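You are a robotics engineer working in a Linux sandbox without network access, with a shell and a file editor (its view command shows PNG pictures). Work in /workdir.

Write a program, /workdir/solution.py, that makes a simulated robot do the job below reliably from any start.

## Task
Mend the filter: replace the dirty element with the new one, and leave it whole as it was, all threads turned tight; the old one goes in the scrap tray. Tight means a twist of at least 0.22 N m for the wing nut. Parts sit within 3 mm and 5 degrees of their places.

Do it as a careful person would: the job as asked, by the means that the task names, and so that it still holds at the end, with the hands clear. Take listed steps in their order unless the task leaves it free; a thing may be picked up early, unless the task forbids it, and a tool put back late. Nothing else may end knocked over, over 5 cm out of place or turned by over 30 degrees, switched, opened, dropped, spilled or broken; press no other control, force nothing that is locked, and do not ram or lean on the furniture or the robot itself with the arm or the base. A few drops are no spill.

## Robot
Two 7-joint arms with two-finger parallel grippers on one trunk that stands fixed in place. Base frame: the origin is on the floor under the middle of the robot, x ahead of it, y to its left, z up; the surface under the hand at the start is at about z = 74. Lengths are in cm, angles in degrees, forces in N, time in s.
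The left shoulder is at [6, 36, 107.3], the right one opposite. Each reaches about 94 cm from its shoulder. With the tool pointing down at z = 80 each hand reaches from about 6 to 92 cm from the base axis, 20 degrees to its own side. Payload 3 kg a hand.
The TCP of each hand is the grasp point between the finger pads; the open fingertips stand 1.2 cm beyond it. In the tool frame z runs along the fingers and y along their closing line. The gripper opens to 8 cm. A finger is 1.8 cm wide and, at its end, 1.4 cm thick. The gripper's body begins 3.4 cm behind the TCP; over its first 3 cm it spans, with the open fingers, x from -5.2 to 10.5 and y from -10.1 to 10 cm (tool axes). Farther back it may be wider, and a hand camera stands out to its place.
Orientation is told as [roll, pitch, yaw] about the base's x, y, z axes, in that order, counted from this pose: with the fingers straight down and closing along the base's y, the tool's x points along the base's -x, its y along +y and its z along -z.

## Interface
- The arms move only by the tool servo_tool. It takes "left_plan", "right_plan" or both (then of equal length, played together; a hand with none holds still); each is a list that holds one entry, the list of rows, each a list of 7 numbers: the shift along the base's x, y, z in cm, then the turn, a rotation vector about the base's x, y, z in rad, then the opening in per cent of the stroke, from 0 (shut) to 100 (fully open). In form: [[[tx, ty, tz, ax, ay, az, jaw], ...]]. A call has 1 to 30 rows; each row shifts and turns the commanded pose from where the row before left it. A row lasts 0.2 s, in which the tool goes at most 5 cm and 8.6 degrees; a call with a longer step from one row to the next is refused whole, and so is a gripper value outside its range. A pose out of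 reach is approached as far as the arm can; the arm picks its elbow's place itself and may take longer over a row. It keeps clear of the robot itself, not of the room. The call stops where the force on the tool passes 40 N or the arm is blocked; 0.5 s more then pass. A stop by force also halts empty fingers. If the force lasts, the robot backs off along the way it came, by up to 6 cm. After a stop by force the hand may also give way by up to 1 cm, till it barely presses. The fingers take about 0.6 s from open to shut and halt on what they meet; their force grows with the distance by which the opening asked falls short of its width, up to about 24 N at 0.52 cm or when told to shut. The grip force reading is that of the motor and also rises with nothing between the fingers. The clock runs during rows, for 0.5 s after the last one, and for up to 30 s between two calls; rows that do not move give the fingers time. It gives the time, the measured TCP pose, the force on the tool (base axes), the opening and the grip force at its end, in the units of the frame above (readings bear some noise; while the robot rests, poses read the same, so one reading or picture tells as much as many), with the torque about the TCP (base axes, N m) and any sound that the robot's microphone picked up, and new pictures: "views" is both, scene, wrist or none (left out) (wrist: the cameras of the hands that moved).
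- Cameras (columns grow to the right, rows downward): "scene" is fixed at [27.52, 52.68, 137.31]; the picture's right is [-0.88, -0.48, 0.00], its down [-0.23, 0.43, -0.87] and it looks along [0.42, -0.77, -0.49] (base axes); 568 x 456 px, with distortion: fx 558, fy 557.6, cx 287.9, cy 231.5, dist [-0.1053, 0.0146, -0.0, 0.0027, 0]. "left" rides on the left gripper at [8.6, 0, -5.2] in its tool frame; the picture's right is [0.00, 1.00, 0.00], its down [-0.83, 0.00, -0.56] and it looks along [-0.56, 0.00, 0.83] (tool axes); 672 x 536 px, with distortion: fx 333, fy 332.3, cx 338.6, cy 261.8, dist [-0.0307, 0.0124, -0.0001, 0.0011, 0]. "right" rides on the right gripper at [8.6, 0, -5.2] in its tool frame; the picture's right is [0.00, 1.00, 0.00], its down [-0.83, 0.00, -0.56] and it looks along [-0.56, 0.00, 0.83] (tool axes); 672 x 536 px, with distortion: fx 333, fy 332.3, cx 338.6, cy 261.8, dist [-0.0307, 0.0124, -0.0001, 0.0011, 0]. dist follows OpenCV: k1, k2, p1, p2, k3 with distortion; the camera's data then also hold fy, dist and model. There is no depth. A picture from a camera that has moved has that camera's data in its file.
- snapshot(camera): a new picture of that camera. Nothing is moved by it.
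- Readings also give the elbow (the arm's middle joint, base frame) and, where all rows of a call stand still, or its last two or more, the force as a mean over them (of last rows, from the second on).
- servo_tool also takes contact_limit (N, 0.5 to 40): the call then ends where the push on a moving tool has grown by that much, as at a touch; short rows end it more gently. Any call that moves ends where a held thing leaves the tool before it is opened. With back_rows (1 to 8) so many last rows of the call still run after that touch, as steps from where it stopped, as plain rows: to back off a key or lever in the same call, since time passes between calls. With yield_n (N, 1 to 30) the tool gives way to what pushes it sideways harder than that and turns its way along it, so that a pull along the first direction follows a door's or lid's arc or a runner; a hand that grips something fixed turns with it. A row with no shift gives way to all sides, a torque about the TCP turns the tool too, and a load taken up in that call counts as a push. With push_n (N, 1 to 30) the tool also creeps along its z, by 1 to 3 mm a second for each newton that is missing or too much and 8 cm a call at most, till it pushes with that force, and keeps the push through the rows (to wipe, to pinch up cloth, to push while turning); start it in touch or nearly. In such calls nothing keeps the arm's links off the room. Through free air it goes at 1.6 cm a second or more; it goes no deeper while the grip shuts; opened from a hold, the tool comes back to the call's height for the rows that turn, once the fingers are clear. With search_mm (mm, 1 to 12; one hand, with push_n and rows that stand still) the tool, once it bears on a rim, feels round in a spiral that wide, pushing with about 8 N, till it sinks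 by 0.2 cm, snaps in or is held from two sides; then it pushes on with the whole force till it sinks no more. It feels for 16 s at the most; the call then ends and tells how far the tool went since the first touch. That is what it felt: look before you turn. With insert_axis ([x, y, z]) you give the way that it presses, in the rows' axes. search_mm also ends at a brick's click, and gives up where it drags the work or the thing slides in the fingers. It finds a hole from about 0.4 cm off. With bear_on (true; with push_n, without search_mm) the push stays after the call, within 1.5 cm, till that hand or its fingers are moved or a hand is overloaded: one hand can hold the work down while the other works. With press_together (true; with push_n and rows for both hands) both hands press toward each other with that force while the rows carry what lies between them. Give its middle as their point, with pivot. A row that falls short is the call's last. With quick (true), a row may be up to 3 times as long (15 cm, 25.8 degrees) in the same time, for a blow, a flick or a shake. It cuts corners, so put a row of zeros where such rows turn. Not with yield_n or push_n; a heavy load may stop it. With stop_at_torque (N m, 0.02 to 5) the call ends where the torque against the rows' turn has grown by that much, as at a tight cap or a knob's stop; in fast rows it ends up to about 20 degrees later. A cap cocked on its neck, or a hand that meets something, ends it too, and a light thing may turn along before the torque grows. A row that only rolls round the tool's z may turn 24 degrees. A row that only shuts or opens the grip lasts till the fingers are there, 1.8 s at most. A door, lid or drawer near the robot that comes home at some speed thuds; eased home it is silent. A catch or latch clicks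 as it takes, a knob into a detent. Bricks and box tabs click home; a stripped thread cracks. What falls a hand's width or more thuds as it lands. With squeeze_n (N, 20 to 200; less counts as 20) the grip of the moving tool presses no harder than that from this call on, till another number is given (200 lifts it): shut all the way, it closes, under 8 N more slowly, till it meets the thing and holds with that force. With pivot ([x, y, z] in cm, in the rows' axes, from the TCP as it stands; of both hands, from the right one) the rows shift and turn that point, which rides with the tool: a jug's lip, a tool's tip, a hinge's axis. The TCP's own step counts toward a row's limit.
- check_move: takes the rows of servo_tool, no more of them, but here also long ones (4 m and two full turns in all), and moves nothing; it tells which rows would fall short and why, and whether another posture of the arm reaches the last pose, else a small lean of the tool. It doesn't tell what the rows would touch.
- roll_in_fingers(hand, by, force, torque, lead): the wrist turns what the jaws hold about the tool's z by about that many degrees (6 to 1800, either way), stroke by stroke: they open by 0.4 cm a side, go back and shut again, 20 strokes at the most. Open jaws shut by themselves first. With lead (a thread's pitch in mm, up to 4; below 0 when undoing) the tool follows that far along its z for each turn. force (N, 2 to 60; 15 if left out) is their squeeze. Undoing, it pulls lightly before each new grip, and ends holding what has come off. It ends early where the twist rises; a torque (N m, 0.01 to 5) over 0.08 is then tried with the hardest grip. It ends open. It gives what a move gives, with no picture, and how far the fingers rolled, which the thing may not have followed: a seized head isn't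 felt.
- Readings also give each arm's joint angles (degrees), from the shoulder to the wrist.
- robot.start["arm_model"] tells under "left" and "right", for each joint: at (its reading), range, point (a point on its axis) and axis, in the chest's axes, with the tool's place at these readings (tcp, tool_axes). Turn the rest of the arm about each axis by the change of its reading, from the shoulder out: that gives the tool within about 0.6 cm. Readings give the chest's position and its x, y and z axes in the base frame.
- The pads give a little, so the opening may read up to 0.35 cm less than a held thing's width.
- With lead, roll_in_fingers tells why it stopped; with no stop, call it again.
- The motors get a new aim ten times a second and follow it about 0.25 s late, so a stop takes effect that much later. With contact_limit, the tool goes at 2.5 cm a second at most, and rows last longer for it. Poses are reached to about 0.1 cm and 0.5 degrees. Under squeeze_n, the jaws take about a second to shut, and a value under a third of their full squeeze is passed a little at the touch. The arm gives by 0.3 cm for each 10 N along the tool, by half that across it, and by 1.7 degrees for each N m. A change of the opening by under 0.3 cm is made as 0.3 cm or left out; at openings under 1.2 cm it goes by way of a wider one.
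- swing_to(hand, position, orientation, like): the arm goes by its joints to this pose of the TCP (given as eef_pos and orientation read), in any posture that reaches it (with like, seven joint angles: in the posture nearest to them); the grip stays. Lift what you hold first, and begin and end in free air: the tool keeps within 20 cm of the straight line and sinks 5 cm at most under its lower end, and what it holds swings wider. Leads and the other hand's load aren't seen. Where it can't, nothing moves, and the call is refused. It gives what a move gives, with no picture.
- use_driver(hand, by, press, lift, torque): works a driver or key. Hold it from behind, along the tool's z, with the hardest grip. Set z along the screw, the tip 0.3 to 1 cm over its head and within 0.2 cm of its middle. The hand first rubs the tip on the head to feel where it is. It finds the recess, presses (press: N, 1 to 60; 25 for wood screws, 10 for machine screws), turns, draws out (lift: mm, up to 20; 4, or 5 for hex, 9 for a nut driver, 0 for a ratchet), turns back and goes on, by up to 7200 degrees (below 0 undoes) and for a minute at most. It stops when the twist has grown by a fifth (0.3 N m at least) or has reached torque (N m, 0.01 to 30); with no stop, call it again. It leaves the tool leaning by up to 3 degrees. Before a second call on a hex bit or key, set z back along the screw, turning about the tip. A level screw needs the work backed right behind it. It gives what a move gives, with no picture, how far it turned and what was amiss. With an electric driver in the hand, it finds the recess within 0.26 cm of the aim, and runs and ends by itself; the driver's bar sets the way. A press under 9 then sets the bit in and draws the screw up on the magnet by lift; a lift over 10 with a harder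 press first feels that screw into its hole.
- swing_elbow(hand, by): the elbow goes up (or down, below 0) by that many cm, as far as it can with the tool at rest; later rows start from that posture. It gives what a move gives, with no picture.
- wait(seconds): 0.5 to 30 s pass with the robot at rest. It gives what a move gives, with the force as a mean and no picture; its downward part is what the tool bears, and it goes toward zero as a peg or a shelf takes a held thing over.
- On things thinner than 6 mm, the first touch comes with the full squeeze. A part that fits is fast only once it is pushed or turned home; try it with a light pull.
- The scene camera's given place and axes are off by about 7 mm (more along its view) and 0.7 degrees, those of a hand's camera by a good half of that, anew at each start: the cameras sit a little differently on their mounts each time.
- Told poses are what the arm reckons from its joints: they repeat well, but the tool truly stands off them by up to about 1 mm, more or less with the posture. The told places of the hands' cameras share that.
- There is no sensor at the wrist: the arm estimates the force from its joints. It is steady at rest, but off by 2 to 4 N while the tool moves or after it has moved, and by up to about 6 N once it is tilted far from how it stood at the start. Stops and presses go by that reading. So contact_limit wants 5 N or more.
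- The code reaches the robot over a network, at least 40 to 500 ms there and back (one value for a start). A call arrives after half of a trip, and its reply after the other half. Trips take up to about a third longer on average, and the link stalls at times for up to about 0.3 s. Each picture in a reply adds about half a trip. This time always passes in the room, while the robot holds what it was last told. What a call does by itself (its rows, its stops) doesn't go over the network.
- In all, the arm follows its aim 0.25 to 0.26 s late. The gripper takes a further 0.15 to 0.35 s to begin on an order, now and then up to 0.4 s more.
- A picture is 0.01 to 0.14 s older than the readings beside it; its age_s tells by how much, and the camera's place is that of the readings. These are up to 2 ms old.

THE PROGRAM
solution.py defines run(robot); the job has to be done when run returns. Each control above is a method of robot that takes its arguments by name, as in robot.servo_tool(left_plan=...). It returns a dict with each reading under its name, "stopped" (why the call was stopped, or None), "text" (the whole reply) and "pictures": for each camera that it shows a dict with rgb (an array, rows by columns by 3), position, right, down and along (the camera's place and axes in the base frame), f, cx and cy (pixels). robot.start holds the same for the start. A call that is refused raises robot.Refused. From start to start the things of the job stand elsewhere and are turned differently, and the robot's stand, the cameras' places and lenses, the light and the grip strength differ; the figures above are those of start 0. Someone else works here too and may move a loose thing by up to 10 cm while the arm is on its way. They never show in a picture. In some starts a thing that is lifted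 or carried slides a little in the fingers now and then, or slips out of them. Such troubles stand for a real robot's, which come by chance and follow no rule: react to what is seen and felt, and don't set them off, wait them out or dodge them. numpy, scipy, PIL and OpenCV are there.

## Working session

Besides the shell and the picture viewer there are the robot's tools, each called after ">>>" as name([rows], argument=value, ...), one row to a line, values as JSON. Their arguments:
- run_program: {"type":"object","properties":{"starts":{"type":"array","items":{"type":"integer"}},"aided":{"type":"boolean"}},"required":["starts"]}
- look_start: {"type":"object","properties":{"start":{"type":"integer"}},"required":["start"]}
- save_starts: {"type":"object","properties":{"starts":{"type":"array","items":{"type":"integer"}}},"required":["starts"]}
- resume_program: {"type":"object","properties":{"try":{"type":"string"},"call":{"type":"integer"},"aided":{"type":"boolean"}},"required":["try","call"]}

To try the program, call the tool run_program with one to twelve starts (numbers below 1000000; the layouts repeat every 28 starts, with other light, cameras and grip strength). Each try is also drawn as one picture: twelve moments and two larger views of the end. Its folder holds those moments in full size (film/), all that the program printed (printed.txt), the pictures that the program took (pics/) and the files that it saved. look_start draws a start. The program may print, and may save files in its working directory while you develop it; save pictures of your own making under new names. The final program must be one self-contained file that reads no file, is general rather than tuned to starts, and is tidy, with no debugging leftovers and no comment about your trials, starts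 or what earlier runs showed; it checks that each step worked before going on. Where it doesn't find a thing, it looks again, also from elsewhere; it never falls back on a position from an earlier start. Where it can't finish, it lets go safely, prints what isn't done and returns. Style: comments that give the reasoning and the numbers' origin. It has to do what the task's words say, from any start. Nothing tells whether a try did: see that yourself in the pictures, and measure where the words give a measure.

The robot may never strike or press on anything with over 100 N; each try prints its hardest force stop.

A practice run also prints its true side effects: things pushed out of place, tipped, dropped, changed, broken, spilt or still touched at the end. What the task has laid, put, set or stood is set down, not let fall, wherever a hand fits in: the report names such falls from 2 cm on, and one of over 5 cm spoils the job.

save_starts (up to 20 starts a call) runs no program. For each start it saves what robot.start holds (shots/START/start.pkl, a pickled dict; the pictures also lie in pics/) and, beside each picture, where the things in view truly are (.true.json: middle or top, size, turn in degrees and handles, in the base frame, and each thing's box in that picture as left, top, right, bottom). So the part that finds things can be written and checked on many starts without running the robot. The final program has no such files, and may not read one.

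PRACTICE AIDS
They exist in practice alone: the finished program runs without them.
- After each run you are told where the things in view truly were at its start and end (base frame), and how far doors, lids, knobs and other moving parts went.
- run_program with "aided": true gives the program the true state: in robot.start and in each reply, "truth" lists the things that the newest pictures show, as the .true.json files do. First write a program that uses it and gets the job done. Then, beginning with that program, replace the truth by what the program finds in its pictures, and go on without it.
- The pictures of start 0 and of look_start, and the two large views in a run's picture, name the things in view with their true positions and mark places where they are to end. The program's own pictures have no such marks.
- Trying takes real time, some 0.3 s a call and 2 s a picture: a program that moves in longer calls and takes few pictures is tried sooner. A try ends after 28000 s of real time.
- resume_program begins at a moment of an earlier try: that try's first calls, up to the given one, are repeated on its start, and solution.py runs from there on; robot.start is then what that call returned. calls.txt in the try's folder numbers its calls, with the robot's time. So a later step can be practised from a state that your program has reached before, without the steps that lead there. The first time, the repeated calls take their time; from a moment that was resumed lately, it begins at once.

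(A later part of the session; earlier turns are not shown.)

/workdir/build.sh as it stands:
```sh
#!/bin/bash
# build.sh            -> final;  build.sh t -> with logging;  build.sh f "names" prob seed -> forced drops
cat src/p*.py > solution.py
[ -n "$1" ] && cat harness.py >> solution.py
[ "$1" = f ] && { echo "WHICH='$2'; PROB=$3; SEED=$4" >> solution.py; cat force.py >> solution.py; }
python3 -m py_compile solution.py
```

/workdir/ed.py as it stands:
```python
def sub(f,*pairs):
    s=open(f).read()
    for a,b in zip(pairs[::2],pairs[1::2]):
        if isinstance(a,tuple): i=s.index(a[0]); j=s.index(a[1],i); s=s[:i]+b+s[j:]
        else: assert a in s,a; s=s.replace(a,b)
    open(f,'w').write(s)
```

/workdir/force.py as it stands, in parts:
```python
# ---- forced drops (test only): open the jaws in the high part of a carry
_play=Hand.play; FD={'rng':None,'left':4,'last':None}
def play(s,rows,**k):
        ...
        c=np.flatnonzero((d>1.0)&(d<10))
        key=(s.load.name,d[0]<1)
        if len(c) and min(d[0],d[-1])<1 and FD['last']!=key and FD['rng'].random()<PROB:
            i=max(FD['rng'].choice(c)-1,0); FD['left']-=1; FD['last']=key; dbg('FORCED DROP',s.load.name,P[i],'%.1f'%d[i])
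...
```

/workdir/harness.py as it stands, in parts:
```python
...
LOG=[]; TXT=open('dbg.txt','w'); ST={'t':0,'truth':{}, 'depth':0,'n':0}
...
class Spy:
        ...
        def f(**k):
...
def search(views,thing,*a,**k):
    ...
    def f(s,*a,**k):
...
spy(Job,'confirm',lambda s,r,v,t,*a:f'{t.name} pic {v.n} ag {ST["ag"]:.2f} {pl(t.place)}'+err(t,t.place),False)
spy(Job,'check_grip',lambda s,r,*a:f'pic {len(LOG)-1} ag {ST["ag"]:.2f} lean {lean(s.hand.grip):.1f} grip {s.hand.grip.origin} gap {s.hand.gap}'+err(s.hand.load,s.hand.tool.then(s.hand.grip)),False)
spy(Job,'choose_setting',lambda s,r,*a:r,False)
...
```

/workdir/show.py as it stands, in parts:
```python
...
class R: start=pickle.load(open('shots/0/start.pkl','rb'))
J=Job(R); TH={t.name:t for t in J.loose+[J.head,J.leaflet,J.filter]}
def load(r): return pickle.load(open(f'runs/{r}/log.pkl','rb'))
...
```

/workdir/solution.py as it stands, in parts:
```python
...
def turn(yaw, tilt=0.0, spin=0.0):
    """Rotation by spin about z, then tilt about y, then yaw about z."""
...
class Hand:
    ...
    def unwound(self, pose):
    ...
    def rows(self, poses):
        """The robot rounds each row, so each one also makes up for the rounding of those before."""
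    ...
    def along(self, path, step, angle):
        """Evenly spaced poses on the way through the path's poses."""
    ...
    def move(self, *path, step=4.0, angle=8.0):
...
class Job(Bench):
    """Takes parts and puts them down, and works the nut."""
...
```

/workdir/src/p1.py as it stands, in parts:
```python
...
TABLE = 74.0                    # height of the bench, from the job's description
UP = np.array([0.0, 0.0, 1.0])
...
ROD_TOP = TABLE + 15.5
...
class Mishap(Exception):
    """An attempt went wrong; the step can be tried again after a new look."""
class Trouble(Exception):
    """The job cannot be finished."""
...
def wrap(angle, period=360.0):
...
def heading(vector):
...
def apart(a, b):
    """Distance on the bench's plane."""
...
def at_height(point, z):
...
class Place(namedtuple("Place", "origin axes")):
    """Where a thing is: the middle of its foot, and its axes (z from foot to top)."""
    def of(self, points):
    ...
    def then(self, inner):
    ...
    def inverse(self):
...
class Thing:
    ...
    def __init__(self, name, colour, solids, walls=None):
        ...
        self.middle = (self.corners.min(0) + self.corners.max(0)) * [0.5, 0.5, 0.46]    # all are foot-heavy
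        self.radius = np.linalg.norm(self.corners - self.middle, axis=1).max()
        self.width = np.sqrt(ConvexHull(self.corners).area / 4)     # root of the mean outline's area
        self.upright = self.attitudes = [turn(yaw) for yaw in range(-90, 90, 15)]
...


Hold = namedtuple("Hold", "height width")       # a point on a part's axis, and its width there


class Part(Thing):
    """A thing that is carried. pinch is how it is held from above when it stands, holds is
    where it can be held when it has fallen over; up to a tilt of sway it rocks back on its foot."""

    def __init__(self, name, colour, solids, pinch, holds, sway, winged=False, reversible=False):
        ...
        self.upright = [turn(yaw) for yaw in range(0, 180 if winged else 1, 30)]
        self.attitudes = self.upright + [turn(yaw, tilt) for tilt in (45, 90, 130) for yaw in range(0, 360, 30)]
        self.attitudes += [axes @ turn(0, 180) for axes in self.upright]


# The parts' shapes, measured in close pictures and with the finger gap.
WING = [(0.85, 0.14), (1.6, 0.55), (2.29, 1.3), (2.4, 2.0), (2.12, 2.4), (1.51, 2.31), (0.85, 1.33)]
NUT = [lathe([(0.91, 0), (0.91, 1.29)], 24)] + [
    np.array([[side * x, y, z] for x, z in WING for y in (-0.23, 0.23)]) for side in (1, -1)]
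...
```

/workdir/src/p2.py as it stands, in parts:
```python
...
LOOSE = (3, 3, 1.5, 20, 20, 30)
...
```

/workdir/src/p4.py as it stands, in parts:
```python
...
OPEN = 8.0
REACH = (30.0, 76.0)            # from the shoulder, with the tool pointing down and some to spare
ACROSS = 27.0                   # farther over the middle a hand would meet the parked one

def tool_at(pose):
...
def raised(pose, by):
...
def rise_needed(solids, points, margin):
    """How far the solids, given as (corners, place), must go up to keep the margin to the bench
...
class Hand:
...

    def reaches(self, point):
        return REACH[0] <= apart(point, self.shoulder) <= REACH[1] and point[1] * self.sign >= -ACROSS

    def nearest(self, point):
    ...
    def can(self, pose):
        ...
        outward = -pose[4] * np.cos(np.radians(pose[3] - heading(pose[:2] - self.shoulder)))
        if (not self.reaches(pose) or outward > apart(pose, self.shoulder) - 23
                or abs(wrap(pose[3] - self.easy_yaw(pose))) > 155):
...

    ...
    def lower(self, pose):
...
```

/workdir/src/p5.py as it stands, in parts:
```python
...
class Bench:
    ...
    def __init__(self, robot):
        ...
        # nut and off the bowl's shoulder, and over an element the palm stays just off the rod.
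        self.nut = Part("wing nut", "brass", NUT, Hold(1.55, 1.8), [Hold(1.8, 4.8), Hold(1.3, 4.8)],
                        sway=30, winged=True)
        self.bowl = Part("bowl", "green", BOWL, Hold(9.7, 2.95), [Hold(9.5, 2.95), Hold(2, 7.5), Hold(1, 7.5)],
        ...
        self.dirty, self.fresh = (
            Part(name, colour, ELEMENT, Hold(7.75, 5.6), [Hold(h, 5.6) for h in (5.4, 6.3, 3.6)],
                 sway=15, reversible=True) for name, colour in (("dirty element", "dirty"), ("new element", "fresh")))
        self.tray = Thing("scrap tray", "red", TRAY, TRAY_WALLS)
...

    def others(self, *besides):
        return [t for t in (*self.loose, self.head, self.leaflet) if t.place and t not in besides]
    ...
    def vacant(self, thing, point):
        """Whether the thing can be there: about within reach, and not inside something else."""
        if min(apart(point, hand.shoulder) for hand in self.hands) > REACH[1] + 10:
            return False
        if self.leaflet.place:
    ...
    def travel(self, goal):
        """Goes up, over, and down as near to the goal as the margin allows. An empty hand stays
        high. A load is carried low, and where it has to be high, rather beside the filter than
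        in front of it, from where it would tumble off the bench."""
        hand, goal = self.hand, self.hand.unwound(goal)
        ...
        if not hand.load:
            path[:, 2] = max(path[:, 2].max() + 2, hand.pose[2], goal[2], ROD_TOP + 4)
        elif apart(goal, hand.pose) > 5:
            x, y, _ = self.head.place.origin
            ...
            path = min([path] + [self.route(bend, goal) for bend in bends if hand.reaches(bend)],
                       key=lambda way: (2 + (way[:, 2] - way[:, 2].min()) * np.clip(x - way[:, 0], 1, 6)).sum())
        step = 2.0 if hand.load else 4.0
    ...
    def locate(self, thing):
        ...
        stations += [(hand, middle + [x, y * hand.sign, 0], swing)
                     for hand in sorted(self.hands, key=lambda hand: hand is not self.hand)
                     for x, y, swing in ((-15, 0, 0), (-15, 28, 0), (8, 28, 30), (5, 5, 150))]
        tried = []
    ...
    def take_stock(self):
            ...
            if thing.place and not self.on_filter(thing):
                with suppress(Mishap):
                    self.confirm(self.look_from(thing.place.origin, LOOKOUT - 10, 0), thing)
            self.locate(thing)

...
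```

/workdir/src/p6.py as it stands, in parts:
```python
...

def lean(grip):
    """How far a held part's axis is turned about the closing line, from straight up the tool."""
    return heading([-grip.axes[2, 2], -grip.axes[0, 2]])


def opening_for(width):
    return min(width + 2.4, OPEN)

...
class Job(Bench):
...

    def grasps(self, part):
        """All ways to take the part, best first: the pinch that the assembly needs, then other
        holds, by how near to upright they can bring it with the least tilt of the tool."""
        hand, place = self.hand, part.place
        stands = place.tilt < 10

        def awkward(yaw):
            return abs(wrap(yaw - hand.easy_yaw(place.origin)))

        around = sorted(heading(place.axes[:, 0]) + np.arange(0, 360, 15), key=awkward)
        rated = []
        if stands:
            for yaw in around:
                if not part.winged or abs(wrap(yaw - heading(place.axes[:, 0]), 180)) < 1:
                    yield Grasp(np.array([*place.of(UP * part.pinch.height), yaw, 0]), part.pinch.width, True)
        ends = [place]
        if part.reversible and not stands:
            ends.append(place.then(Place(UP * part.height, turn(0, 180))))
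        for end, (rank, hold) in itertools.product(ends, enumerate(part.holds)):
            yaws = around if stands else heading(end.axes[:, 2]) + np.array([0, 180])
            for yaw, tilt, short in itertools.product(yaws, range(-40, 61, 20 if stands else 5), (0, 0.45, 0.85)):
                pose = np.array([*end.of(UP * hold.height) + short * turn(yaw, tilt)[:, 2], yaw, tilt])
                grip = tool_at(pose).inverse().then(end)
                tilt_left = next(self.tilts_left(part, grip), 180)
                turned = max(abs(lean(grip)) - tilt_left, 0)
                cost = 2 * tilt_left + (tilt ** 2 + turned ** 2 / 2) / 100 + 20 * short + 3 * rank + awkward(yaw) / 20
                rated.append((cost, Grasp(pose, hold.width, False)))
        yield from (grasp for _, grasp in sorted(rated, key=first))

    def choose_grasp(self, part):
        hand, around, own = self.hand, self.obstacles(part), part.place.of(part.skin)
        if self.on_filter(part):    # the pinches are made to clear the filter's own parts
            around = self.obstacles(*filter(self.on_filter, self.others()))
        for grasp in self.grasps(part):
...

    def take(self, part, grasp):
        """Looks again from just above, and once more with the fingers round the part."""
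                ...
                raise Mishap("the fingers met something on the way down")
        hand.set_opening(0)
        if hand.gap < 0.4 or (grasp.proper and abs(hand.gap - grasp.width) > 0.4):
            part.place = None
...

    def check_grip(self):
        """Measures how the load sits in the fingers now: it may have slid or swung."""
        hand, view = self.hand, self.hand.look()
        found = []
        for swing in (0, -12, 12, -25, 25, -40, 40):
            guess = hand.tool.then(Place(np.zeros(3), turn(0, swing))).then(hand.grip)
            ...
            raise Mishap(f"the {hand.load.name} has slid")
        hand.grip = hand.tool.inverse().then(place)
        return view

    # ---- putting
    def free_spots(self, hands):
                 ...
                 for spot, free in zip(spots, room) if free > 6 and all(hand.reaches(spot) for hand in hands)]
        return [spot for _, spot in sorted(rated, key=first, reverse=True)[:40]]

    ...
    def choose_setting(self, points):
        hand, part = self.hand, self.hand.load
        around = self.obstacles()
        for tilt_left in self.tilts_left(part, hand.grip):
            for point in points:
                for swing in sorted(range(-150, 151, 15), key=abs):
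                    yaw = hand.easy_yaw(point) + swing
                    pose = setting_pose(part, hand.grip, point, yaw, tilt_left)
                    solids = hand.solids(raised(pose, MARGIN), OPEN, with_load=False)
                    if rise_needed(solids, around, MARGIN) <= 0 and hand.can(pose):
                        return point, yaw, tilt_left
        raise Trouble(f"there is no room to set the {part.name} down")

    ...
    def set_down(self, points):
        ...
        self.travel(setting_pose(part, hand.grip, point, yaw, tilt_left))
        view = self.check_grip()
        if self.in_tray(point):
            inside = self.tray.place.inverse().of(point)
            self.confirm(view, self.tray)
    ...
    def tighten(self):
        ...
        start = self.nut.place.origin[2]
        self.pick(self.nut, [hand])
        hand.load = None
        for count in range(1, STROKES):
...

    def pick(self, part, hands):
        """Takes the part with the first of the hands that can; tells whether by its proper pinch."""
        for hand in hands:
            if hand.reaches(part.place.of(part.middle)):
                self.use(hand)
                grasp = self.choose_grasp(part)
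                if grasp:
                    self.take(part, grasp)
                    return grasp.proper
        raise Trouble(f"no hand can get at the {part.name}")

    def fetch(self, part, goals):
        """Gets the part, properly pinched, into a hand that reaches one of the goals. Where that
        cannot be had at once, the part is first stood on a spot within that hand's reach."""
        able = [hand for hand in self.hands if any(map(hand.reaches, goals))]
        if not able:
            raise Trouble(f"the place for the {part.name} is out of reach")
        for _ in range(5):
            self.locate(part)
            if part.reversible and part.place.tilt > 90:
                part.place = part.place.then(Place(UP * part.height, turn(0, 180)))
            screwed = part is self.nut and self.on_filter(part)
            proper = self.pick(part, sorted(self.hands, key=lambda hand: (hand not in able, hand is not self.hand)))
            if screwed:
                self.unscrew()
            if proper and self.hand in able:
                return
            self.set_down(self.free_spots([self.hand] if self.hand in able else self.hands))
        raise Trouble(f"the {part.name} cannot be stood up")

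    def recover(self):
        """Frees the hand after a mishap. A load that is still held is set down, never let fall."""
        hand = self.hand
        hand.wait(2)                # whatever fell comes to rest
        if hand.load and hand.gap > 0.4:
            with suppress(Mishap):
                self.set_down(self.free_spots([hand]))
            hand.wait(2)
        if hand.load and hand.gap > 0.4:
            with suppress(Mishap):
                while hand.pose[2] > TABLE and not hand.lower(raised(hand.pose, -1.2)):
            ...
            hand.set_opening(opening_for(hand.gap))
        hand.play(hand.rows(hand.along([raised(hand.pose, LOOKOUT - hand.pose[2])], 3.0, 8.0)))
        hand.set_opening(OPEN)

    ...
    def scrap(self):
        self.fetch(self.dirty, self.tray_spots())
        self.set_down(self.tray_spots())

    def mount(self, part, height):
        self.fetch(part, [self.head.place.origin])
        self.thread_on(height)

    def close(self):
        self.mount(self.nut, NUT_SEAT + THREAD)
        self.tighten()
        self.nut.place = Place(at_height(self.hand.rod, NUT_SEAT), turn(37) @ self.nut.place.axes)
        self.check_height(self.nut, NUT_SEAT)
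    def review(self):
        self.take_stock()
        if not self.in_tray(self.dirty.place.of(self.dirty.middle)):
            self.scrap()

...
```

View /workdir/runs/017_start20/film.png

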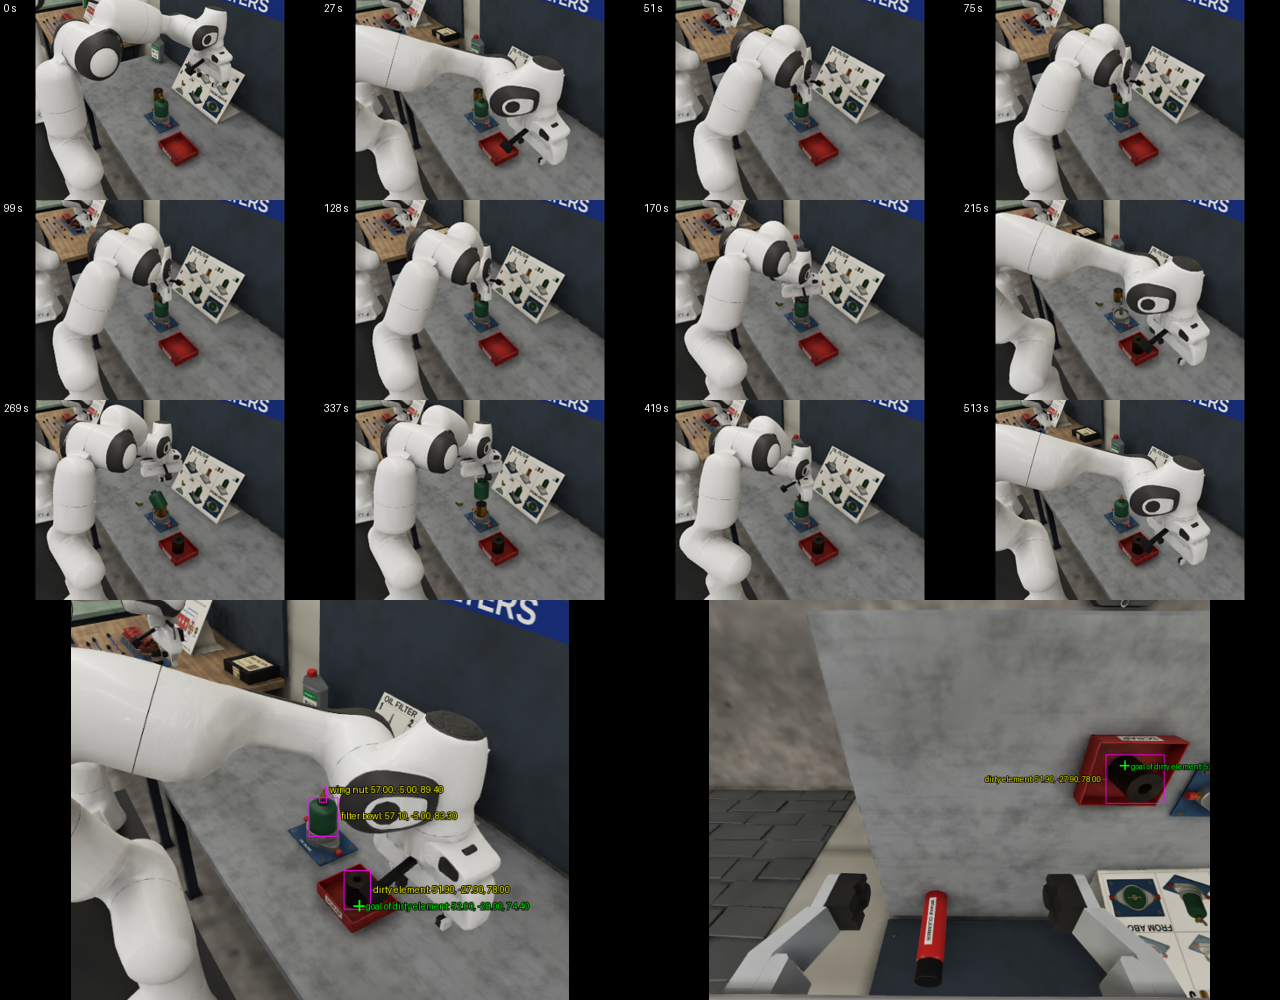

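```bash
cd /workdir && cat tcommon.py && cat runs/017_start20/printed.txt | head -20; ls runs/017_start20
```

```text
import pickle,glob,json,time,sys
for f in sorted(glob.glob('src/p*.py')): exec(compile(open(f).read(),f,'exec'))
from mont import mont
np.set_printoptions(precision=2,suppress=True,linewidth=160)
FLIP=np.diag([-1.,1,-1])
def tool_of(p,o): return Place(np.array(p,float),Rotation.from_euler('xyz',o,degrees=True).as_matrix()@FLIP)
def view_of(e,mount=np.zeros(6)):
    pic=dict(e['pic']); pic['rgb']=cv2.imdecode(pic['rgb'],1)
    return View(pic,mount,tool_of(e['p'],e['o']) if e['cam']!='scene' else None,float(e['gap']))
def tr(e,n):
    for t in e['truth'] or []:
        if t['name']==n and 'centre' in t: return t
def tplace(t): return Place(np.array([*t['centre'][:2],t['foot_top_z'][0]]),turn(t['yaw']))
def draw(v,items,crop=None,size=None):
    im=np.clip(v.rgb*128,0,255).astype(np.uint8)[...,::-1].copy(); im[v.blind>0]=im[v.blind>0]//2+np.array([60,0,60],np.uint8)
    o=np.zeros(2); s=1
    if crop is not None:
        px=np.concatenate([v.project(p.of(t.corners)) for t,p in items]); c=(px.min(0)+px.max(0))/2; r=(px.max(0)-px.min(0)).max()/2*crop
        o=c-r; s=size/(2*r); im=cv2.warpAffine(im,np.array([[s,0,-o[0]*s],[0,s,-o[1]*s]]),(size,size),flags=cv2.INTER_CUBIC)
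    for t,p in items:
        P,N=rim_points(v,t,p)
        for q in (v.project(p.of(P))-o)*s: cv2.circle(im,tuple(int(x) for x in np.round(np.clip(q,-3000,3000))),1 if s>1.5 else 0,(255,255,0),-1)
    return im
Trying again: the bowl slipped.
calls.txt
film
film.png
pics
printed.txt
solution.py
```

```bash
cd /workdir && cp solution.py /tmp/final_v1.py && cat src/p*.py > solution.py && cat >> solution.py <<'E'

def run(robot):
    job=Job(robot); h=job.hands[1]
    job.hands[0].move([40,-58,110,0,0]); h.move([50,20,100,0,0])
    for hd in (-25,):
      for tilt,dy in ((0,-45),(0,90),(-30,0),(50,0),(50,-90),(50,-170)):
        out=[]
        for z in (76,82,90,95,100,105,110):
            lo,hi=50,100
            for _ in range(7):
                m=(lo+hi)/2; xy=h.shoulder+m*turn(hd)[:2,0]; p=h.unwound([*xy,z,hd+dy,tilt])
                ok='every row is in reach' in robot.check_move(left_plan=[h.rows(h.along([p],10,30))])['text']
                lo,hi=(m,hi) if ok else (lo,m)
            out.append(round(lo,1))
        print(hd,tilt,dy,out)
E
```

```text
(no output)
```

>>> run_program(starts=[2], aided=true)

```text
start 2: the program ran to its end; ended at 30 s after 296 calls; force stops 0; side effects: none; picture: runs/018_start2/film.png
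truly, at the start (base frame, cm): new element middle [52.7, 13.4, 77.6], turned -57.0 degrees; filter bowl middle [57.0, -5.0, 83.3], turned -90.0 degrees; wing nut middle [57.0, -5.0, 89.4], turned -90.0 degrees; scrap tray top [52.0, -28.0, 74.4], turned -90.0 degrees; scrap tray middle [52.0, -28.0, 75.7], turned -90.0 degrees
truly, at the end (base frame, cm): new element middle [52.7, 13.4, 77.6], turned -57.0 degrees; filter bowl middle [57.0, -5.0, 83.3], turned -90.0 degrees; wing nut middle [57.0, -5.0, 89.4], turned -90.0 degrees; scrap tray top [52.0, -28.0, 74.4], turned -90.0 degrees; leaflet middle [75.9, 0.0, 87.3], turned -94.0 degrees
-25 0 -45 [80.1, 80.5, 80.9, 80.5, 79.7, 78.5, 77.0]
-25 0 90 [80.1, 80.5, 80.9, 80.5, 79.7, 78.5, 77.0]
-25 -30 0 [87.5, 89.1, 89.8, 89.8, 89.5, 89.1, 88.3]
-25 50 0 [60.9, 61.7, 61.7, 61.3, 60.5, 59.8, 58.2]
-25 50 -90 [77.3, 78.5, 79.3, 79.3, 78.9, 78.1, 77.3]
-25 50 -170 [89.1, 91.0, 92.6, 93.0, 93.4, 93.4, 92.6]
```

```bash
cd /workdir && cp /tmp/final_v1.py solution.py; grep -n -B6 -A6 'out of reach' runs/016_start14/dbg.txt | grep -v check_move | cut -c1-250 | head -70
```

```text
116- 421.2 #265  fetch wing nut
117- 421.2 #266   take wing nut Grasp(pose=array([ 76.22,  45.84,  75.56, 216.74, -20.  ]), width=4.8, proper=False)
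118- 426.7 #268     >confirm wing nut pic 52 ag 0.22 [75.34 45.02 74.61] tilt 58.3 hx 134 hz 46 ERR [0.15 0.36 0.34] true tilt 90 yaw -56.0
119- 431.7 #271     >lower free [  76.41   46.17   75.54 -133.6   -20.3 ] over aim -0.02 F [-0.2  1.7 -0.4]
120- 431.7 #272     EXC confirm the wing nut is not where it was pic 53 ag 0.14 [  76.41   46.17   75.54 -133.6   -20.3 ] 7.2
121- 431.7 #272  recover
122: 438.9 #275   !! servo_tool left hand out of reach, approached as far as the arm can: row 12 (row 12: the arm is stretched; short by 2.0 cm and 0.0 degrees)
123: 440.9 #277  !! servo_tool left hand out of reach, approached as far as the arm can: row 1 (row 1: the arm is stretched; short by 1.5 cm and 0.0 degrees)
124- 440.9 #277  recover
125: 445.2 #280   !! servo_tool left hand out of reach, approached as far as the arm can: row 1 (row 1: the arm is stretched; short by 1.2 cm and 0.0 degrees)
126: 447.3 #282  !! servo_tool left hand out of reach, approached as far as the arm can: row 1 (row 1: the arm is stretched; short by 0.9 cm and 0.0 degrees)
127- 447.3 #282  recover
128- 458.2 #289  search wing nut [54] [0.53 0.5  0.47 0.43 0.37] [76.01 44.68 74.47] tilt 36.5 hx 127 hz 89 ERR [ 0.12 -0.    0.43] true tilt 90 yaw -56.0
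129- 458.2 #289  inspect wing nut
130- 472.0 #297   search wing nut [55, 56, 57] [0.46 0.41 0.39 0.39 0.32] [74.96 44.95 74.56] tilt 56.2 hx 125 hz 36 ERR [-0.13  0.14  0.3 ] true tilt 90 yaw -56.0
131- 478.0 #300   >confirm dirty element pic 58 ag 0.89 [ 67.02 -18.09  74.4 ] tilt 0.0 hx -16 hz 133 ERR [ 0.02 -0.09 -0.  ] true tilt 0 yaw -115.0
132- 478.9 #302   >confirm scrap tray pic 59 ag 0.43 [ 67.06 -18.1   74.  ] tilt 0.0 hx -0 hz -35 ERR [ 0.06 -0.1  -0.  ] true tilt 0 yaw -90.0
133- 478.9 #302  fetch wing nut
134- 478.9 #303   take wing nut Grasp(pose=array([ 76.17,  45.83,  75.56, 216.05, -20.  ]), width=4.8, proper=False)
135- 484.3 #305     EXC confirm the wing nut is not where it was pic 60 ag 0.22 [  76.19   45.76   77.58 -144.17  -20.2 ] 8.0
136- 484.3 #305  recover
137: 490.6 #308   !! servo_tool left hand out of reach, approached as far as the arm can: row 10 (row 10: the arm is stretched; short by 0.8 cm and 0.0 degrees)
138: 492.4 #310  !! servo_tool left hand out of reach, approached as far as the arm can: row 1 (row 1: the arm is stretched; short by 3.3 cm and 0.0 degrees)
139- 492.4 #310  recover
140: 496.7 #313   !! servo_tool left hand out of reach, approached as far as the arm can: row 1 (row 1: the arm is stretched; short by 0.9 cm and 0.0 degrees)
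141: 498.6 #315  !! servo_tool left hand out of reach, approached as far as the arm can: row 1 (row 1: the arm is stretched; short by 2.2 cm and 0.0 degrees)
142- 498.6 #315  recover
143: 502.9 #318   !! servo_tool left hand out of reach, approached as far as the arm can: row 1 (row 1: the arm is stretched; short by 1.8 cm and 0.0 degrees)
144- 503.8 #319  recover
145: 508.1 #322   !! servo_tool left hand out of reach, approached as far as the arm can: row 1 (row 1: the arm is stretched; short by 1.5 cm and 0.0 degrees)
146: 510.0 #324  !! servo_tool left hand out of reach, approached as far as the arm can: row 1 (row 1: the arm is stretched; short by 0.9 cm and 0.0 degrees)
```

```bash
cd /workdir && cp -r src /tmp/src_v1 && python3 - <<'E'
from ed import sub
sub('src/p1.py',
'''Hold = namedtuple("Hold", "height width")       # a point on a part's axis, and its width there
''','''# A point on a part's axis, the width between the fingers, and whether they close along the axis.
Hold = namedtuple("Hold", "height width endwise", defaults=[False])
''',
'''[turn(yaw, tilt) for tilt in (45, 90, 130) for yaw in range(0, 360, 30)]''','''[turn(yaw, tilt, 90) for tilt in (45, 90, 130) for yaw in range(0, 360, 30)]''',
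'''        self.radius = np.linalg.norm(self.corners - self.middle, axis=1).max()
''','')
sub('src/p4.py',
'''REACH = (30.0, 76.0)            # from the shoulder, with the tool pointing down and some to spare
''','''REACH = (30.0, 76.0)            # from the shoulder, at any height, with the tool pointing down
STRETCH = 13.0                  # gained at most by tilting the tool
''',
'''    def reaches(self, point):
        return REACH[0] <= apart(point, self.shoulder) <= REACH[1] and point[1] * self.sign >= -ACROSS
''','''    def reaches(self, point, stretch=0.0):
        return (REACH[0] - stretch <= apart(point, self.shoulder) <= REACH[1] + stretch
                and point[1] * self.sign >= -ACROSS)
''',
'if (not self.reaches(pose) or','if (not self.reaches(pose, STRETCH) or')
sub('src/p5.py',
'''[Hold(1.8, 4.8), Hold(1.3, 4.8)],
                        sway=30, winged=True)''','''
                        [Hold(1.8, 4.8), Hold(1.3, 4.8), Hold(0.7, 2.4, True)], sway=30, winged=True)''',
'''Hold(1.55, 1.8), 
''','''Hold(1.55, 1.8),
''',
'''[Hold(h, 5.6) for h in (5.4, 6.3, 3.6)],
''','''[Hold(h, 5.6) for h in (5.4, 6.3, 3.6)] + [Hold(3.6, 7.2, True)],
''',
'''        if min(apart(point, hand.shoulder) for hand in self.hands) > REACH[1] + 10:
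''','''        if not any(hand.reaches(point, STRETCH) for hand in self.hands):
''',
'''            path[:, 2] = max(path[:, 2].max() + 2, hand.pose[2], goal[2], ROD_TOP + 4)
''','''            path[:, 2] = np.linspace(hand.pose[2], goal[2], len(path)).clip(max(path[:, 2].max() + 2, ROD_TOP + 4))
''')
sub('src/p6.py',
('def lean(grip)','def opening_for'),'''def lean(grip):
    """How far a held part's axis is turned about the closing line, from straight up the tool.
    No tilt rights a part that is held by its ends, so that counts like upside down."""
    return heading([-grip.axes[2, 2], -grip.axes[0, 2]]) if abs(grip.axes[1, 2]) < 0.7 else 180.0


''',
'''            yaws = around if stands else heading(end.axes[:, 2]) + np.array([0, 180])
''','''            if hold.endwise and abs(place.tilt - 90) > 35:
                continue
            yaws = around if stands else heading(end.axes[:, 2]) + 90 * hold.endwise + np.array([0, 180])
''',
('    def take(self, part, grasp)','        hand.set_opening(0)\n        if hand.gap < 0.4'),'''    def aim(self, part, pose, leeway):
        """Looks at the part again and brings the hand over it; returns the corrected pose."""
        hand, before, pose = self.hand, part.place, pose.copy()
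        self.confirm(hand.look(), part)
        shift = part.place.then(before.inverse())
        if apart(shift.of(pose[:3]), pose) > leeway:
            raise Mishap(f"the {part.name} has moved")
        pose[:3] = shift.of(pose[:3])
        if part.winged or part.place.tilt > 10:
            pose[3] += heading(shift.axes[:, 0])
        hand.move(raised(pose, hand.pose[2] - pose[2]), step=0.5)
        return pose

    def take(self, part, grasp):
        """Aims from just above, and for the pinch once more with the fingers round the part."""
        hand = self.hand
        self.travel(grasp.pose)
        pose = self.aim(part, hand.unwound(grasp.pose), 1.5)
        hand.set_opening(opening_for(grasp.width))
        if hand.lower(pose) and hand.pose[2] > pose[2] + 0.3:
            part.place = None
            raise Mishap("the fingers met something on the way down")
        if grasp.proper:
            self.aim(part, pose, 0.5)
''',
'''        view = self.check_grip()
        if self.in_tray(point):
''','''        view = hand.look()
        if abs(lean(hand.grip)) < 20:       # else the camera sees little more than its end
            self.check_grip(view)
        if self.in_tray(point):
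''',
'''    def check_grip(self):''','''    def check_grip(self, view):''',
'''        hand, view = self.hand, self.hand.look()
        found = []
''','''        hand, found = self.hand, []
''',
'''        hand.grip = hand.tool.inverse().then(place)
        return view
''','''        hand.grip = hand.tool.inverse().then(place)
''',
'''        self.check_grip()
''','''        self.check_grip(hand.look())
''',
'''            if hand.reaches(part.place.of(part.middle)):
''','''            if hand.reaches(part.place.of(part.middle), STRETCH):
''',
'''        hand.play(hand.rows(hand.along([raised(hand.pose, LOOKOUT - hand.pose[2])], 3.0, 8.0)))
''','''        with suppress(Mishap):
            hand.move(raised(hand.pose, np.clip(hand.pose[2] + 6, ROD_TOP + 4, LOOKOUT) - hand.pose[2]))
''')
sub('harness.py','''f'pic {len(LOG)-1} ag {ST["ag"]:.2f} lean''','''f'pic {len(LOG)-1} ag {max(x[2] for x in LOG[-1]["fits"]):.2f} lean''')
E
cat > t_nut.py <<'E'
from show import *
for r,ns in (('016_start13',(54,55,56)),('016_start14',(39,40,41)),('016_start14',(55,56,57))):
    L=load(r); vs=[view_of(L[n],L[n]['mount']) for n in ns]; t=tr(L[ns[0]],'wing nut'); print(t)
    t0=time.time(); f=search(vs,J.nut,J.nut.attitudes,LOOSE,allowed=lambda p:apart(p,t['centre'])<10)
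    for s,p in f[:4]: print('%.2f'%s,p.origin,'tilt %.0f'%p.tilt,'hz %.0f hx %.0f roll %.0f'%(heading(p.axes[:,2]),heading(p.axes[:,0]),np.degrees(np.arcsin(p.axes[2,0]))),p.of(J.nut.corners)[:,2].min())
    print(time.time()-t0)
E
python3 t_nut.py
```

```text
{'name': 'wing nut', 'centre': [39.2, 20.1, 74.9], 'size': [4.8, 1.9, 2.4], 'yaw': 46.0, 'tilt': 90, 'foot_top_z': [73.5, 76.3]}
0.82 [40.03 19.26 74.97] tilt 90 hz 136 hx -133 roll 12 74.06582255334435
0.82 [40.03 19.26 74.99] tilt 90 hz 137 hx -134 roll 12 74.07259776888999
0.82 [40.03 19.26 74.97] tilt 90 hz 136 hx -133 roll 12 74.06623692206993
0.82 [40.04 19.26 74.99] tilt 91 hz 137 hx -133 roll 12 74.07254923075304
0.23657011985778809
{'name': 'wing nut', 'centre': [75.9, 45.4, 74.9], 'size': [4.8, 1.9, 2.4], 'yaw': -56.0, 'tilt': 90, 'foot_top_z': [73.5, 76.3]}
0.77 [74.89 44.79 75.03] tilt 90 hz 34 hx 124 roll -12 74.12321628895504
0.76 [74.89 44.78 75.04] tilt 90 hz 34 hx 124 roll -12 74.13363722579362
0.76 [74.9  44.77 75.02] tilt 89 hz 34 hx 124 roll -12 74.11050384072036
0.76 [74.9  44.78 75.03] tilt 89 hz 34 hx 124 roll -12 74.12123494076081
0.4139068126678467
{'name': 'wing nut', 'centre': [75.9, 45.4, 74.9], 'size': [4.8, 1.9, 2.4], 'yaw': -56.0, 'tilt': 90, 'foot_top_z': [73.5, 76.3]}
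0.75 [74.86 44.81 74.97] tilt 89 hz 34 hx 124 roll -11 74.06521761870027
0.75 [74.86 44.81 74.97] tilt 89 hz 34 hx 124 roll -11 74.06363362158197
0.75 [74.86 44.81 74.97] tilt 89 hz 34 hx 124 roll -11 74.06516864871492
0.75 [74.86 44.81 74.97] tilt 89 hz 34 hx 124 roll -11 74.0639358061328
0.40825557708740234
```

```bash
cd /workdir && cat > t_grasp.py <<'E'
from show import *
rng=np.random.default_rng(int(sys.argv[1]) if len(sys.argv)>1 else 0)
def can(s,pose):
    outward = -pose[4] * np.cos(np.radians(pose[3] - heading(pose[:2] - s.shoulder)))
    if (not s.reaches(pose,STRETCH) or outward > apart(pose, s.shoulder) - 23 or abs(wrap(pose[3] - s.easy_yaw(pose))) > 155): return False
    t=tool_at(pose); return apart(t.of([0,0,-25]),s.shoulder)<79.5
Hand.can=can
def scene(n):
    T={}
    for f in glob.glob(f'shots/{n}/pics/*.true.json'):
        d=json.load(open(f)); d=d['things'] if isinstance(d,dict) else d
        for t in d:
            if 'centre' in t: T[t['name']]=t
    return T
def setup(n):
    T=scene(n)
    if not all(k in T for k in ('filter bowl','leaflet','new element')): return False
    a=at_height(T['filter bowl']['centre'],TABLE)
    J.head.place=Place(a,np.eye(3)); J.tray.place=Place(a+[-5,-23,0],np.eye(3)); l=T['leaflet']; R=turn(l['yaw']+90)
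    J.leaflet.place=Place(at_height(l['centre'],TABLE)-7.1*R[:,0],R); J.fresh.place=Place(at_height(T['new element']['centre'],TABLE),np.eye(3))
    J.nut.place=J.bowl.place=J.dirty.place=None
    return True
if __name__=='__main__':
  from collections import Counter
  C=Counter()
  for n in range(28):
    if not setup(n): continue
    for part,tilt in ((J.bowl,90),(J.bowl,136),(J.dirty,90),(J.nut,90)):
        J.nut.place=J.bowl.place=J.dirty.place=None
        while 1:
            d=rng.uniform(9,22); h=rng.choice([-90,90])+rng.normal()*35; ax=turn(rng.uniform(0,360),tilt,90)
            c=J.head.place.origin+d*turn(h)[:,0]; p=Place(c-ax@part.middle,ax); p=Place(p.origin+UP*(TABLE+0.02-p.of(part.corners)[:,2].min()),ax)
            if rise_needed([(s,p) for s in part.solids],J.obstacles(),0)<=0: break
        part.place=p; t0=time.time(); res=[]
        for hnd in J.hands:
            J.hand=hnd
            if hnd.reaches(c,STRETCH):
                g=J.choose_grasp(part)
                if g: res.append(next(J.tilts_left(part,tool_at(g.pose).inverse().then(p)),180) if not part.reversible else min(next(J.tilts_left(part,tool_at(g.pose).inverse().then(q)),180) for q in (p,p.then(Place(UP*part.height,turn(0,180))))))
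        C[part.name,tilt,min(res,default='none')]+=1
        if not res: print(n,part.name,tilt,(c-J.head.place.origin)[:2],'hz %.0f'%heading(ax[:,2]),'tray' if J.in_tray(c) else '',c[:2],'%.1fs'%(time.time()-t0))
  for k in sorted(C,key=str): print(k,C[k])
E
time python3 t_grasp.py
```

```text
1 bowl 90 [  7.67 -10.37] hz 10  [79.67 -0.37] 3.4s
6 wing nut 90 [-5.32 14.56] hz -137  [51.68  9.56] 1.9s
25 wing nut 90 [ 3.29 11.04] hz 32  [65.29 21.04] 1.4s
27 wing nut 90 [  7.07 -19.63] hz 46  [64.07 -9.63] 1.8s
('bowl', 136, 90) 8
('bowl', 90, 'none') 1
('bowl', 90, 0) 5
('bowl', 90, 90) 2
('dirty element', 90, 0) 7
('dirty element', 90, 7.5) 1
('wing nut', 90, 'none') 3
('wing nut', 90, 15.0) 2
('wing nut', 90, 30) 1
('wing nut', 90, 90) 2
real	0m27.781s
user	0m30.596s
sys	0m0.526s
```

```bash
cd /workdir && python3 - <<'E'
from ed import sub
sub('src/p1.py',
('# A point on a part\'s axis, the width','\n\nclass Part'),'''Hold = namedtuple("Hold", "height width")       # a point on a part's axis, and its width there
''')
sub('src/p5.py',', Hold(0.7, 2.4, True)]',']',' + [Hold(3.6, 7.2, True)]',' + [Hold(3.6, 7.2)]')
sub('src/p6.py',
'''    No tilt rights a part that is held by its ends, so that counts like upside down."""''','''    No tilt rights a part that is held askew or by its ends, so that counts like upside down."""''',
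'< 0.7 else 180.0','< 0.2 else 180.0',
('    def grasps(self','    def choose_grasp'),'''    def grasps(self, part):
        """All ways to take the part, best first: the pinch that the assembly needs, then other
        holds, by how near to upright they can bring it with the least tilt of the tool."""
        hand, place = self.hand, part.place
        stands = place.tilt < 10
        ahead = heading(place.axes[:, 0 if stands else 2])

        def awkward(yaw):
            return abs(wrap(yaw - hand.easy_yaw(place.origin)))

        def square(yaw):
            return abs(wrap(yaw - ahead, 180)) < 1

        yaws = sorted(ahead + np.arange(0, 360, 15), key=awkward)
        for yaw in yaws:
            if stands and (square(yaw) or not part.winged):
                yield Grasp(np.array([*place.of(UP * part.pinch.height), yaw, 0]), part.pinch.width, True)
        ends = [place, part.flipped()] if part.reversible and not stands else [place]
        rated = []
        for end, (rank, hold), yaw in itertools.product(ends, enumerate(part.holds), yaws):
            if not (stands or square(yaw) or hold is part.holds[-1]):
                continue
            tilts = range(TILTS[0], TILTS[1], 5 if square(yaw) and not stands else 20)
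            for tilt, short in itertools.product(tilts, (0, 0.45, 0.85)):       # short: nearer the fingertips
                pose = np.array([*end.of(UP * hold.height) + short * turn(yaw, tilt)[:, 2], yaw, tilt])
                grip = tool_at(pose).inverse().then(end)
                tilt_left = next(self.tilts_left(part, grip), 180)
                turned = max(abs(lean(grip)) - tilt_left, 0)
                cost = 2 * tilt_left + (tilt ** 2 + turned ** 2 / 2) / 100 + 20 * short + 3 * rank + awkward(yaw) / 20
                rated.append((cost, Grasp(pose, hold.width, False)))
        yield from (grasp for _, grasp in sorted(rated, key=first))

''',
'part.place = part.place.then(Place(UP * part.height, turn(0, 180)))','part.place = part.flipped()')
sub('src/p1.py','''        self.attitudes += [axes @ turn(0, 180) for axes in self.upright]
''','''        self.attitudes += [axes @ turn(0, 180) for axes in self.upright]

    def flipped(self):
        """Its place with foot and top swapped."""
        return self.place.then(Place(UP * self.height, turn(0, 180)))
''')
sub('t_grasp.py','for n in range(28):','for n in list(range(28))*4:')
E
time python3 t_grasp.py
```

```text
1 bowl 90 [  7.67 -10.37] hz 10  [79.67 -0.37] 6.4s
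6 wing nut 90 [-5.32 14.56] hz -137  [51.68  9.56] 3.0s
6 dirty element 90 [ 5.93 16.75] hz 119  [62.93 11.75] 10.2s
1 wing nut 90 [ 5.55 11.06] hz 156  [77.55 21.06] 1.4s
10 bowl 136 [11.49 -8.72] hz -121  [68.49 -3.72] 5.1s
27 bowl 136 [ 9.   -7.83] hz -126  [66.    2.17] 4.9s
1 wing nut 90 [ 3.67 10.13] hz 117  [75.67 20.13] 1.5s
6 bowl 136 [ 3.9  20.72] hz 135  [60.9  15.72] 5.5s
6 wing nut 90 [6.99 9.44] hz -2  [63.99  4.44] 3.3s
('bowl', 136, 'none') 3
('bowl', 136, 180) 2
('bowl', 136, 90) 27
('bowl', 90, 'none') 1
('bowl', 90, 0) 18
('bowl', 90, 15) 2
('bowl', 90, 7.5) 1
('bowl', 90, 90) 10
('dirty element', 90, 'none') 1
('dirty element', 90, 0) 21
('dirty element', 90, 15) 4
('dirty element', 90, 180) 1
('dirty element', 90, 7.5) 2
('dirty element', 90, 90) 3
('wing nut', 90, 'none') 4
('wing nut', 90, 15.0) 5
('wing nut', 90, 180) 13
('wing nut', 90, 30) 2
('wing nut', 90, 90) 8
real	3m47.415s
user	4m15.323s
sys	0m3.874s
```

```bash
cd /workdir && cat > t_g2.py <<'E'
from t_grasp import *
setup(6); J.fresh.place=None
for part,tilt,spin in ((J.nut,90,78),(J.nut,121.5,90),(J.bowl,90,0),(J.bowl,136,0)):
  for hd in range(0,360,60):
    J.nut.place=J.bowl.place=None
    ax=turn(hd,tilt,spin); c=J.head.place.origin+[-4,20,0]; p=Place(c-ax@part.middle,ax); p=Place(p.origin+UP*(TABLE+0.08-p.of(part.corners)[:,2].min()),ax); part.place=p
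    o=[]
    for J.hand in J.hands:
        g=J.choose_grasp(part)
        if g:
            gr=tool_at(g.pose).inverse().then(p); tl=next(J.tilts_left(part,gr),180)
            o.append(f'{J.hand.side[0]} z {g.pose[2]-TABLE:.2f} yaw {wrap(g.pose[3]-hd):.0f} t {g.pose[4]:.0f} w {g.width} lean {lean(gr):.0f} left {tl} put {setting_pose(part,gr,c,0,tl)[4]:.0f}')
    print(part.name,tilt,hd,' | '.join(o))
E
time python3 t_g2.py
```

```text
wing nut 90 0 r z 1.76 yaw -180 t -25 w 4.8 lean -65 left 15.0 put 50 | l z 1.76 yaw -180 t -25 w 4.8 lean -65 left 15.0 put 50
wing nut 90 60 r z 1.79 yaw -180 t -20 w 4.8 lean -70 left 15.0 put 55 | l z 1.76 yaw -180 t -25 w 4.8 lean -65 left 15.0 put 50
wing nut 90 120 r z 1.76 yaw -180 t -25 w 4.8 lean -65 left 15.0 put 50 | l z 1.76 yaw -180 t -25 w 4.8 lean -65 left 15.0 put 50
wing nut 90 180 r z 1.76 yaw -180 t -25 w 4.8 lean -65 left 15.0 put 50 | l z 1.76 yaw -180 t -25 w 4.8 lean -65 left 15.0 put 50
wing nut 90 240 r z 1.76 yaw -180 t -25 w 4.8 lean -65 left 15.0 put 50 | l z 1.76 yaw -180 t -25 w 4.8 lean -65 left 15.0 put 50
wing nut 90 300 r z 1.44 yaw -180 t -5 w 4.8 lean -85 left 30 put 55 | l z 1.72 yaw 0 t 30 w 4.8 lean 60 left 30 put -30
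wing nut 121.5 0 r z 1.44 yaw -180 t -5 w 4.8 lean -116 left 90 put 26 | l z 1.44 yaw 0 t 5 w 4.8 lean 116 left 90 put -26
wing nut 121.5 60 r z 1.44 yaw 0 t 5 w 4.8 lean 116 left 90 put -26 | l z 1.44 yaw -180 t -5 w 4.8 lean -116 left 90 put 26
wing nut 121.5 120 r z 1.44 yaw 0 t 5 w 4.8 lean 116 left 90 put -26 | l z 1.44 yaw -180 t -5 w 4.8 lean -116 left 90 put 26
wing nut 121.5 180 r z 1.44 yaw 0 t 5 w 4.8 lean 116 left 90 put -26 | l z 1.44 yaw -180 t -5 w 4.8 lean -116 left 90 put 26
wing nut 121.5 240 r z 1.44 yaw -180 t -5 w 4.8 lean -116 left 90 put 26 | l z 1.44 yaw 0 t 5 w 4.8 lean 116 left 90 put -26
wing nut 121.5 300 r z 1.44 yaw -180 t -5 w 4.8 lean -116 left 90 put 26 | l z 1.44 yaw 0 t 5 w 4.8 lean 116 left 90 put -26
bowl 90 0 r z 3.86 yaw -180 t -10 w 2.95 lean -80 left 15 put 65 | l z 3.86 yaw -180 t -10 w 2.95 lean -80 left 15 put 65
bowl 90 60 r z 3.86 yaw -180 t -10 w 2.95 lean -80 left 15 put 65 | l z 4.25 yaw -180 t -30 w 2.95 lean -60 left 0 put 60
bowl 90 120 r z 4.18 yaw 0 t 45 w 2.95 lean 45 left 7.5 put -37 | l z 4.25 yaw -180 t -30 w 2.95 lean -60 left 0 put 60
bowl 90 180 r z 4.25 yaw -180 t -30 w 2.95 lean -60 left 0 put 60 | l z 4.27 yaw -180 t -25 w 2.95 lean -65 left 0 put 65
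bowl 90 240 r z 4.25 yaw -180 t -30 w 2.95 lean -60 left 0 put 60 | l z 4.25 yaw -180 t -30 w 2.95 lean -60 left 0 put 60
bowl 90 300 r z 4.28 yaw -180 t -20 w 2.95 lean -70 left 7.5 put 62 | l z 3.86 yaw 0 t 10 w 2.95 lean 80 left 90 put 0
bowl 136 0 r z 7.40 yaw -180 t 0 w 7.5 lean -136 left 90 put 46 | l z 7.40 yaw -180 t 0 w 7.5 lean -136 left 90 put 46
bowl 136 60 r z 7.83 yaw 0 t 15 w 7.5 lean 121 left 90 put -31 | l z 7.40 yaw -180 t 0 w 7.5 lean -136 left 90 put 46
bowl 136 120 r z 7.83 yaw 0 t 15 w 7.5 lean 121 left 90 put -31 | l z 7.40 yaw -180 t 0 w 7.5 lean -136 left 90 put 46
bowl 136 180 r z 7.40 yaw -180 t 0 w 7.5 lean -136 left 90 put 46 | l z 7.40 yaw -180 t 0 w 7.5 lean -136 left 90 put 46
bowl 136 240 r z 7.40 yaw -180 t 0 w 7.5 lean -136 left 90 put 46 | l z 7.40 yaw -180 t 0 w 7.5 lean -136 left 90 put 46
bowl 136 300 r z 7.40 yaw -180 t 0 w 7.5 lean -136 left 90 put 46 | l z 7.83 yaw 0 t 15 w 7.5 lean 121 left 90 put -31
real	0m15.545s
user	0m15.597s
sys	0m0.248s
```

```bash
cd /workdir && python3 - <<'E'
from ed import sub
sub('src/p5.py',
'np.clip(x - way[:, 0], 1, 6)).sum())','np.abs(way[:, 0] - x).clip(1, 6)).sum())',
'''rather beside the filter than
        in front of it, from where it would tumble off the bench."""''','''beside the filter: in front
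        it could tumble off the bench, and behind out of reach."""''')
sub('src/p6.py',
'''                    solids = hand.solids(raised(pose, MARGIN), OPEN, with_load=False)
                    if rise_needed(solids, around, MARGIN) <= 0 and hand.can(pose):
                        return point, yaw, tilt_left
''','''                    # A part that stays on its side is laid so that the next grasp can lean over its top.
                    retake = np.array([*pose[:3], heading(-tool_at(pose).then(hand.grip).axes[:, 2]), -25])
                    if possible(pose) and (tilt_left <= part.sway or possible(retake)):
                        return point, yaw, tilt_left
''',
'''        around = self.obstacles()
        for tilt_left in self.tilts_left(part, hand.grip):
''','''        around = self.obstacles()

        def possible(pose):
            solids = hand.solids(raised(pose, MARGIN), OPEN, with_load=False)
            return rise_needed(solids, around, MARGIN) <= 0 and hand.can(pose)

        for tilt_left in self.tilts_left(part, hand.grip):
''',
('    def pick(self','    def recover'),'''    def pick(self, part, hands):
        """Takes the part with the first of the hands that can; returns the grasp, or None."""
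        for hand in hands:
            if hand.reaches(part.place.of(part.middle), STRETCH):
                self.use(hand)
                grasp = self.choose_grasp(part)
                if grasp:
                    self.take(part, grasp)
                    return grasp
        return None

    def make_room(self, part):
        """Moves the nearest other part out of the gripper's way, which is 10 cm to either side."""
        near = [(apart(other.place.origin, part.place.origin), other) for other in self.others(part)
                if isinstance(other, Part) and not self.on_filter(other)]
        for distance, other in sorted(near, key=first):
            if distance < 16 and self.pick(other, self.hands_in_turn()):
                self.set_down([spot for spot in self.free_spots([self.hand]) if apart(spot, part.place.origin) > 16])
                return
        raise Trouble(f"no hand can get at the {part.name}")

    def fetch(self, part, goals):
        """Gets the part, properly pinched, into a hand that reaches one of the goals. Where that
        cannot be had at once, the part is first stood on a spot within that hand's reach."""
        able = [hand for hand in self.hands if any(map(hand.reaches, goals))]
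        if not able:
            raise Trouble(f"the place for the {part.name} is out of reach")
        for _ in range(7):
            self.locate(part)
            if part.reversible and part.place.tilt > 90:
                part.place = part.flipped()
            screwed = part is self.nut and self.on_filter(part)
            grasp = self.pick(part, sorted(self.hands_in_turn(), key=lambda hand: hand not in able))
            if not grasp:
                self.make_room(part)
                continue
            if screwed:
                self.unscrew()
            if grasp.proper and self.hand in able:
                return
            self.set_down(self.free_spots([self.hand] if self.hand in able else self.hands))
        raise Trouble(f"the {part.name} cannot be stood up")

''',
'''        self.pick(self.nut, [hand])
''','''        if not self.pick(self.nut, [hand]):
            raise Trouble("the hand cannot get at the wing nut")
''',
'''        return [spot for _, spot in sorted(rated, key=first, reverse=True)[:40]]''','''        return [spot for _, spot in sorted(rated, key=first, reverse=True)]''',
'''            for point in points:
                for swing''','''            for point in points[:40]:
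                for swing''',
'''        self.fetch(self.dirty, self.tray_spots())
        self.set_down(self.tray_spots())
''','''        try:
            self.fetch(self.dirty, self.tray_spots())
        except Trouble:
            if self.scrapped():     # it has slipped into the tray and lies too tight to be taken again
                return
            raise
        self.set_down(self.tray_spots())

    def scrapped(self):
        return self.dirty.place and self.in_tray(self.dirty.place.of(self.dirty.middle))
''',
'''        if not self.in_tray(self.dirty.place.of(self.dirty.middle)):
''','''        if not self.scrapped():
''')
sub('src/p5.py','''    def others(self, *besides):''','''    def hands_in_turn(self):
        return sorted(self.hands, key=lambda hand: hand is not self.hand)

    def others(self, *besides):''',
'''                     for hand in sorted(self.hands, key=lambda hand: hand is not self.hand)
''','''                     for hand in self.hands_in_turn()
''')
sub('force.py',"key=(s.load.name,d[0]<1)","d0=apart(s.pose,j.head.place.origin); key=(s.load.name,d0<1)","min(d[0],d[-1])<1","min(d0,d[-1])<1","'left':4","'left':3")
E
./build.sh f "wing nut,bowl,dirty element,new element" 0.5 1
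```

```text
(no output)
```

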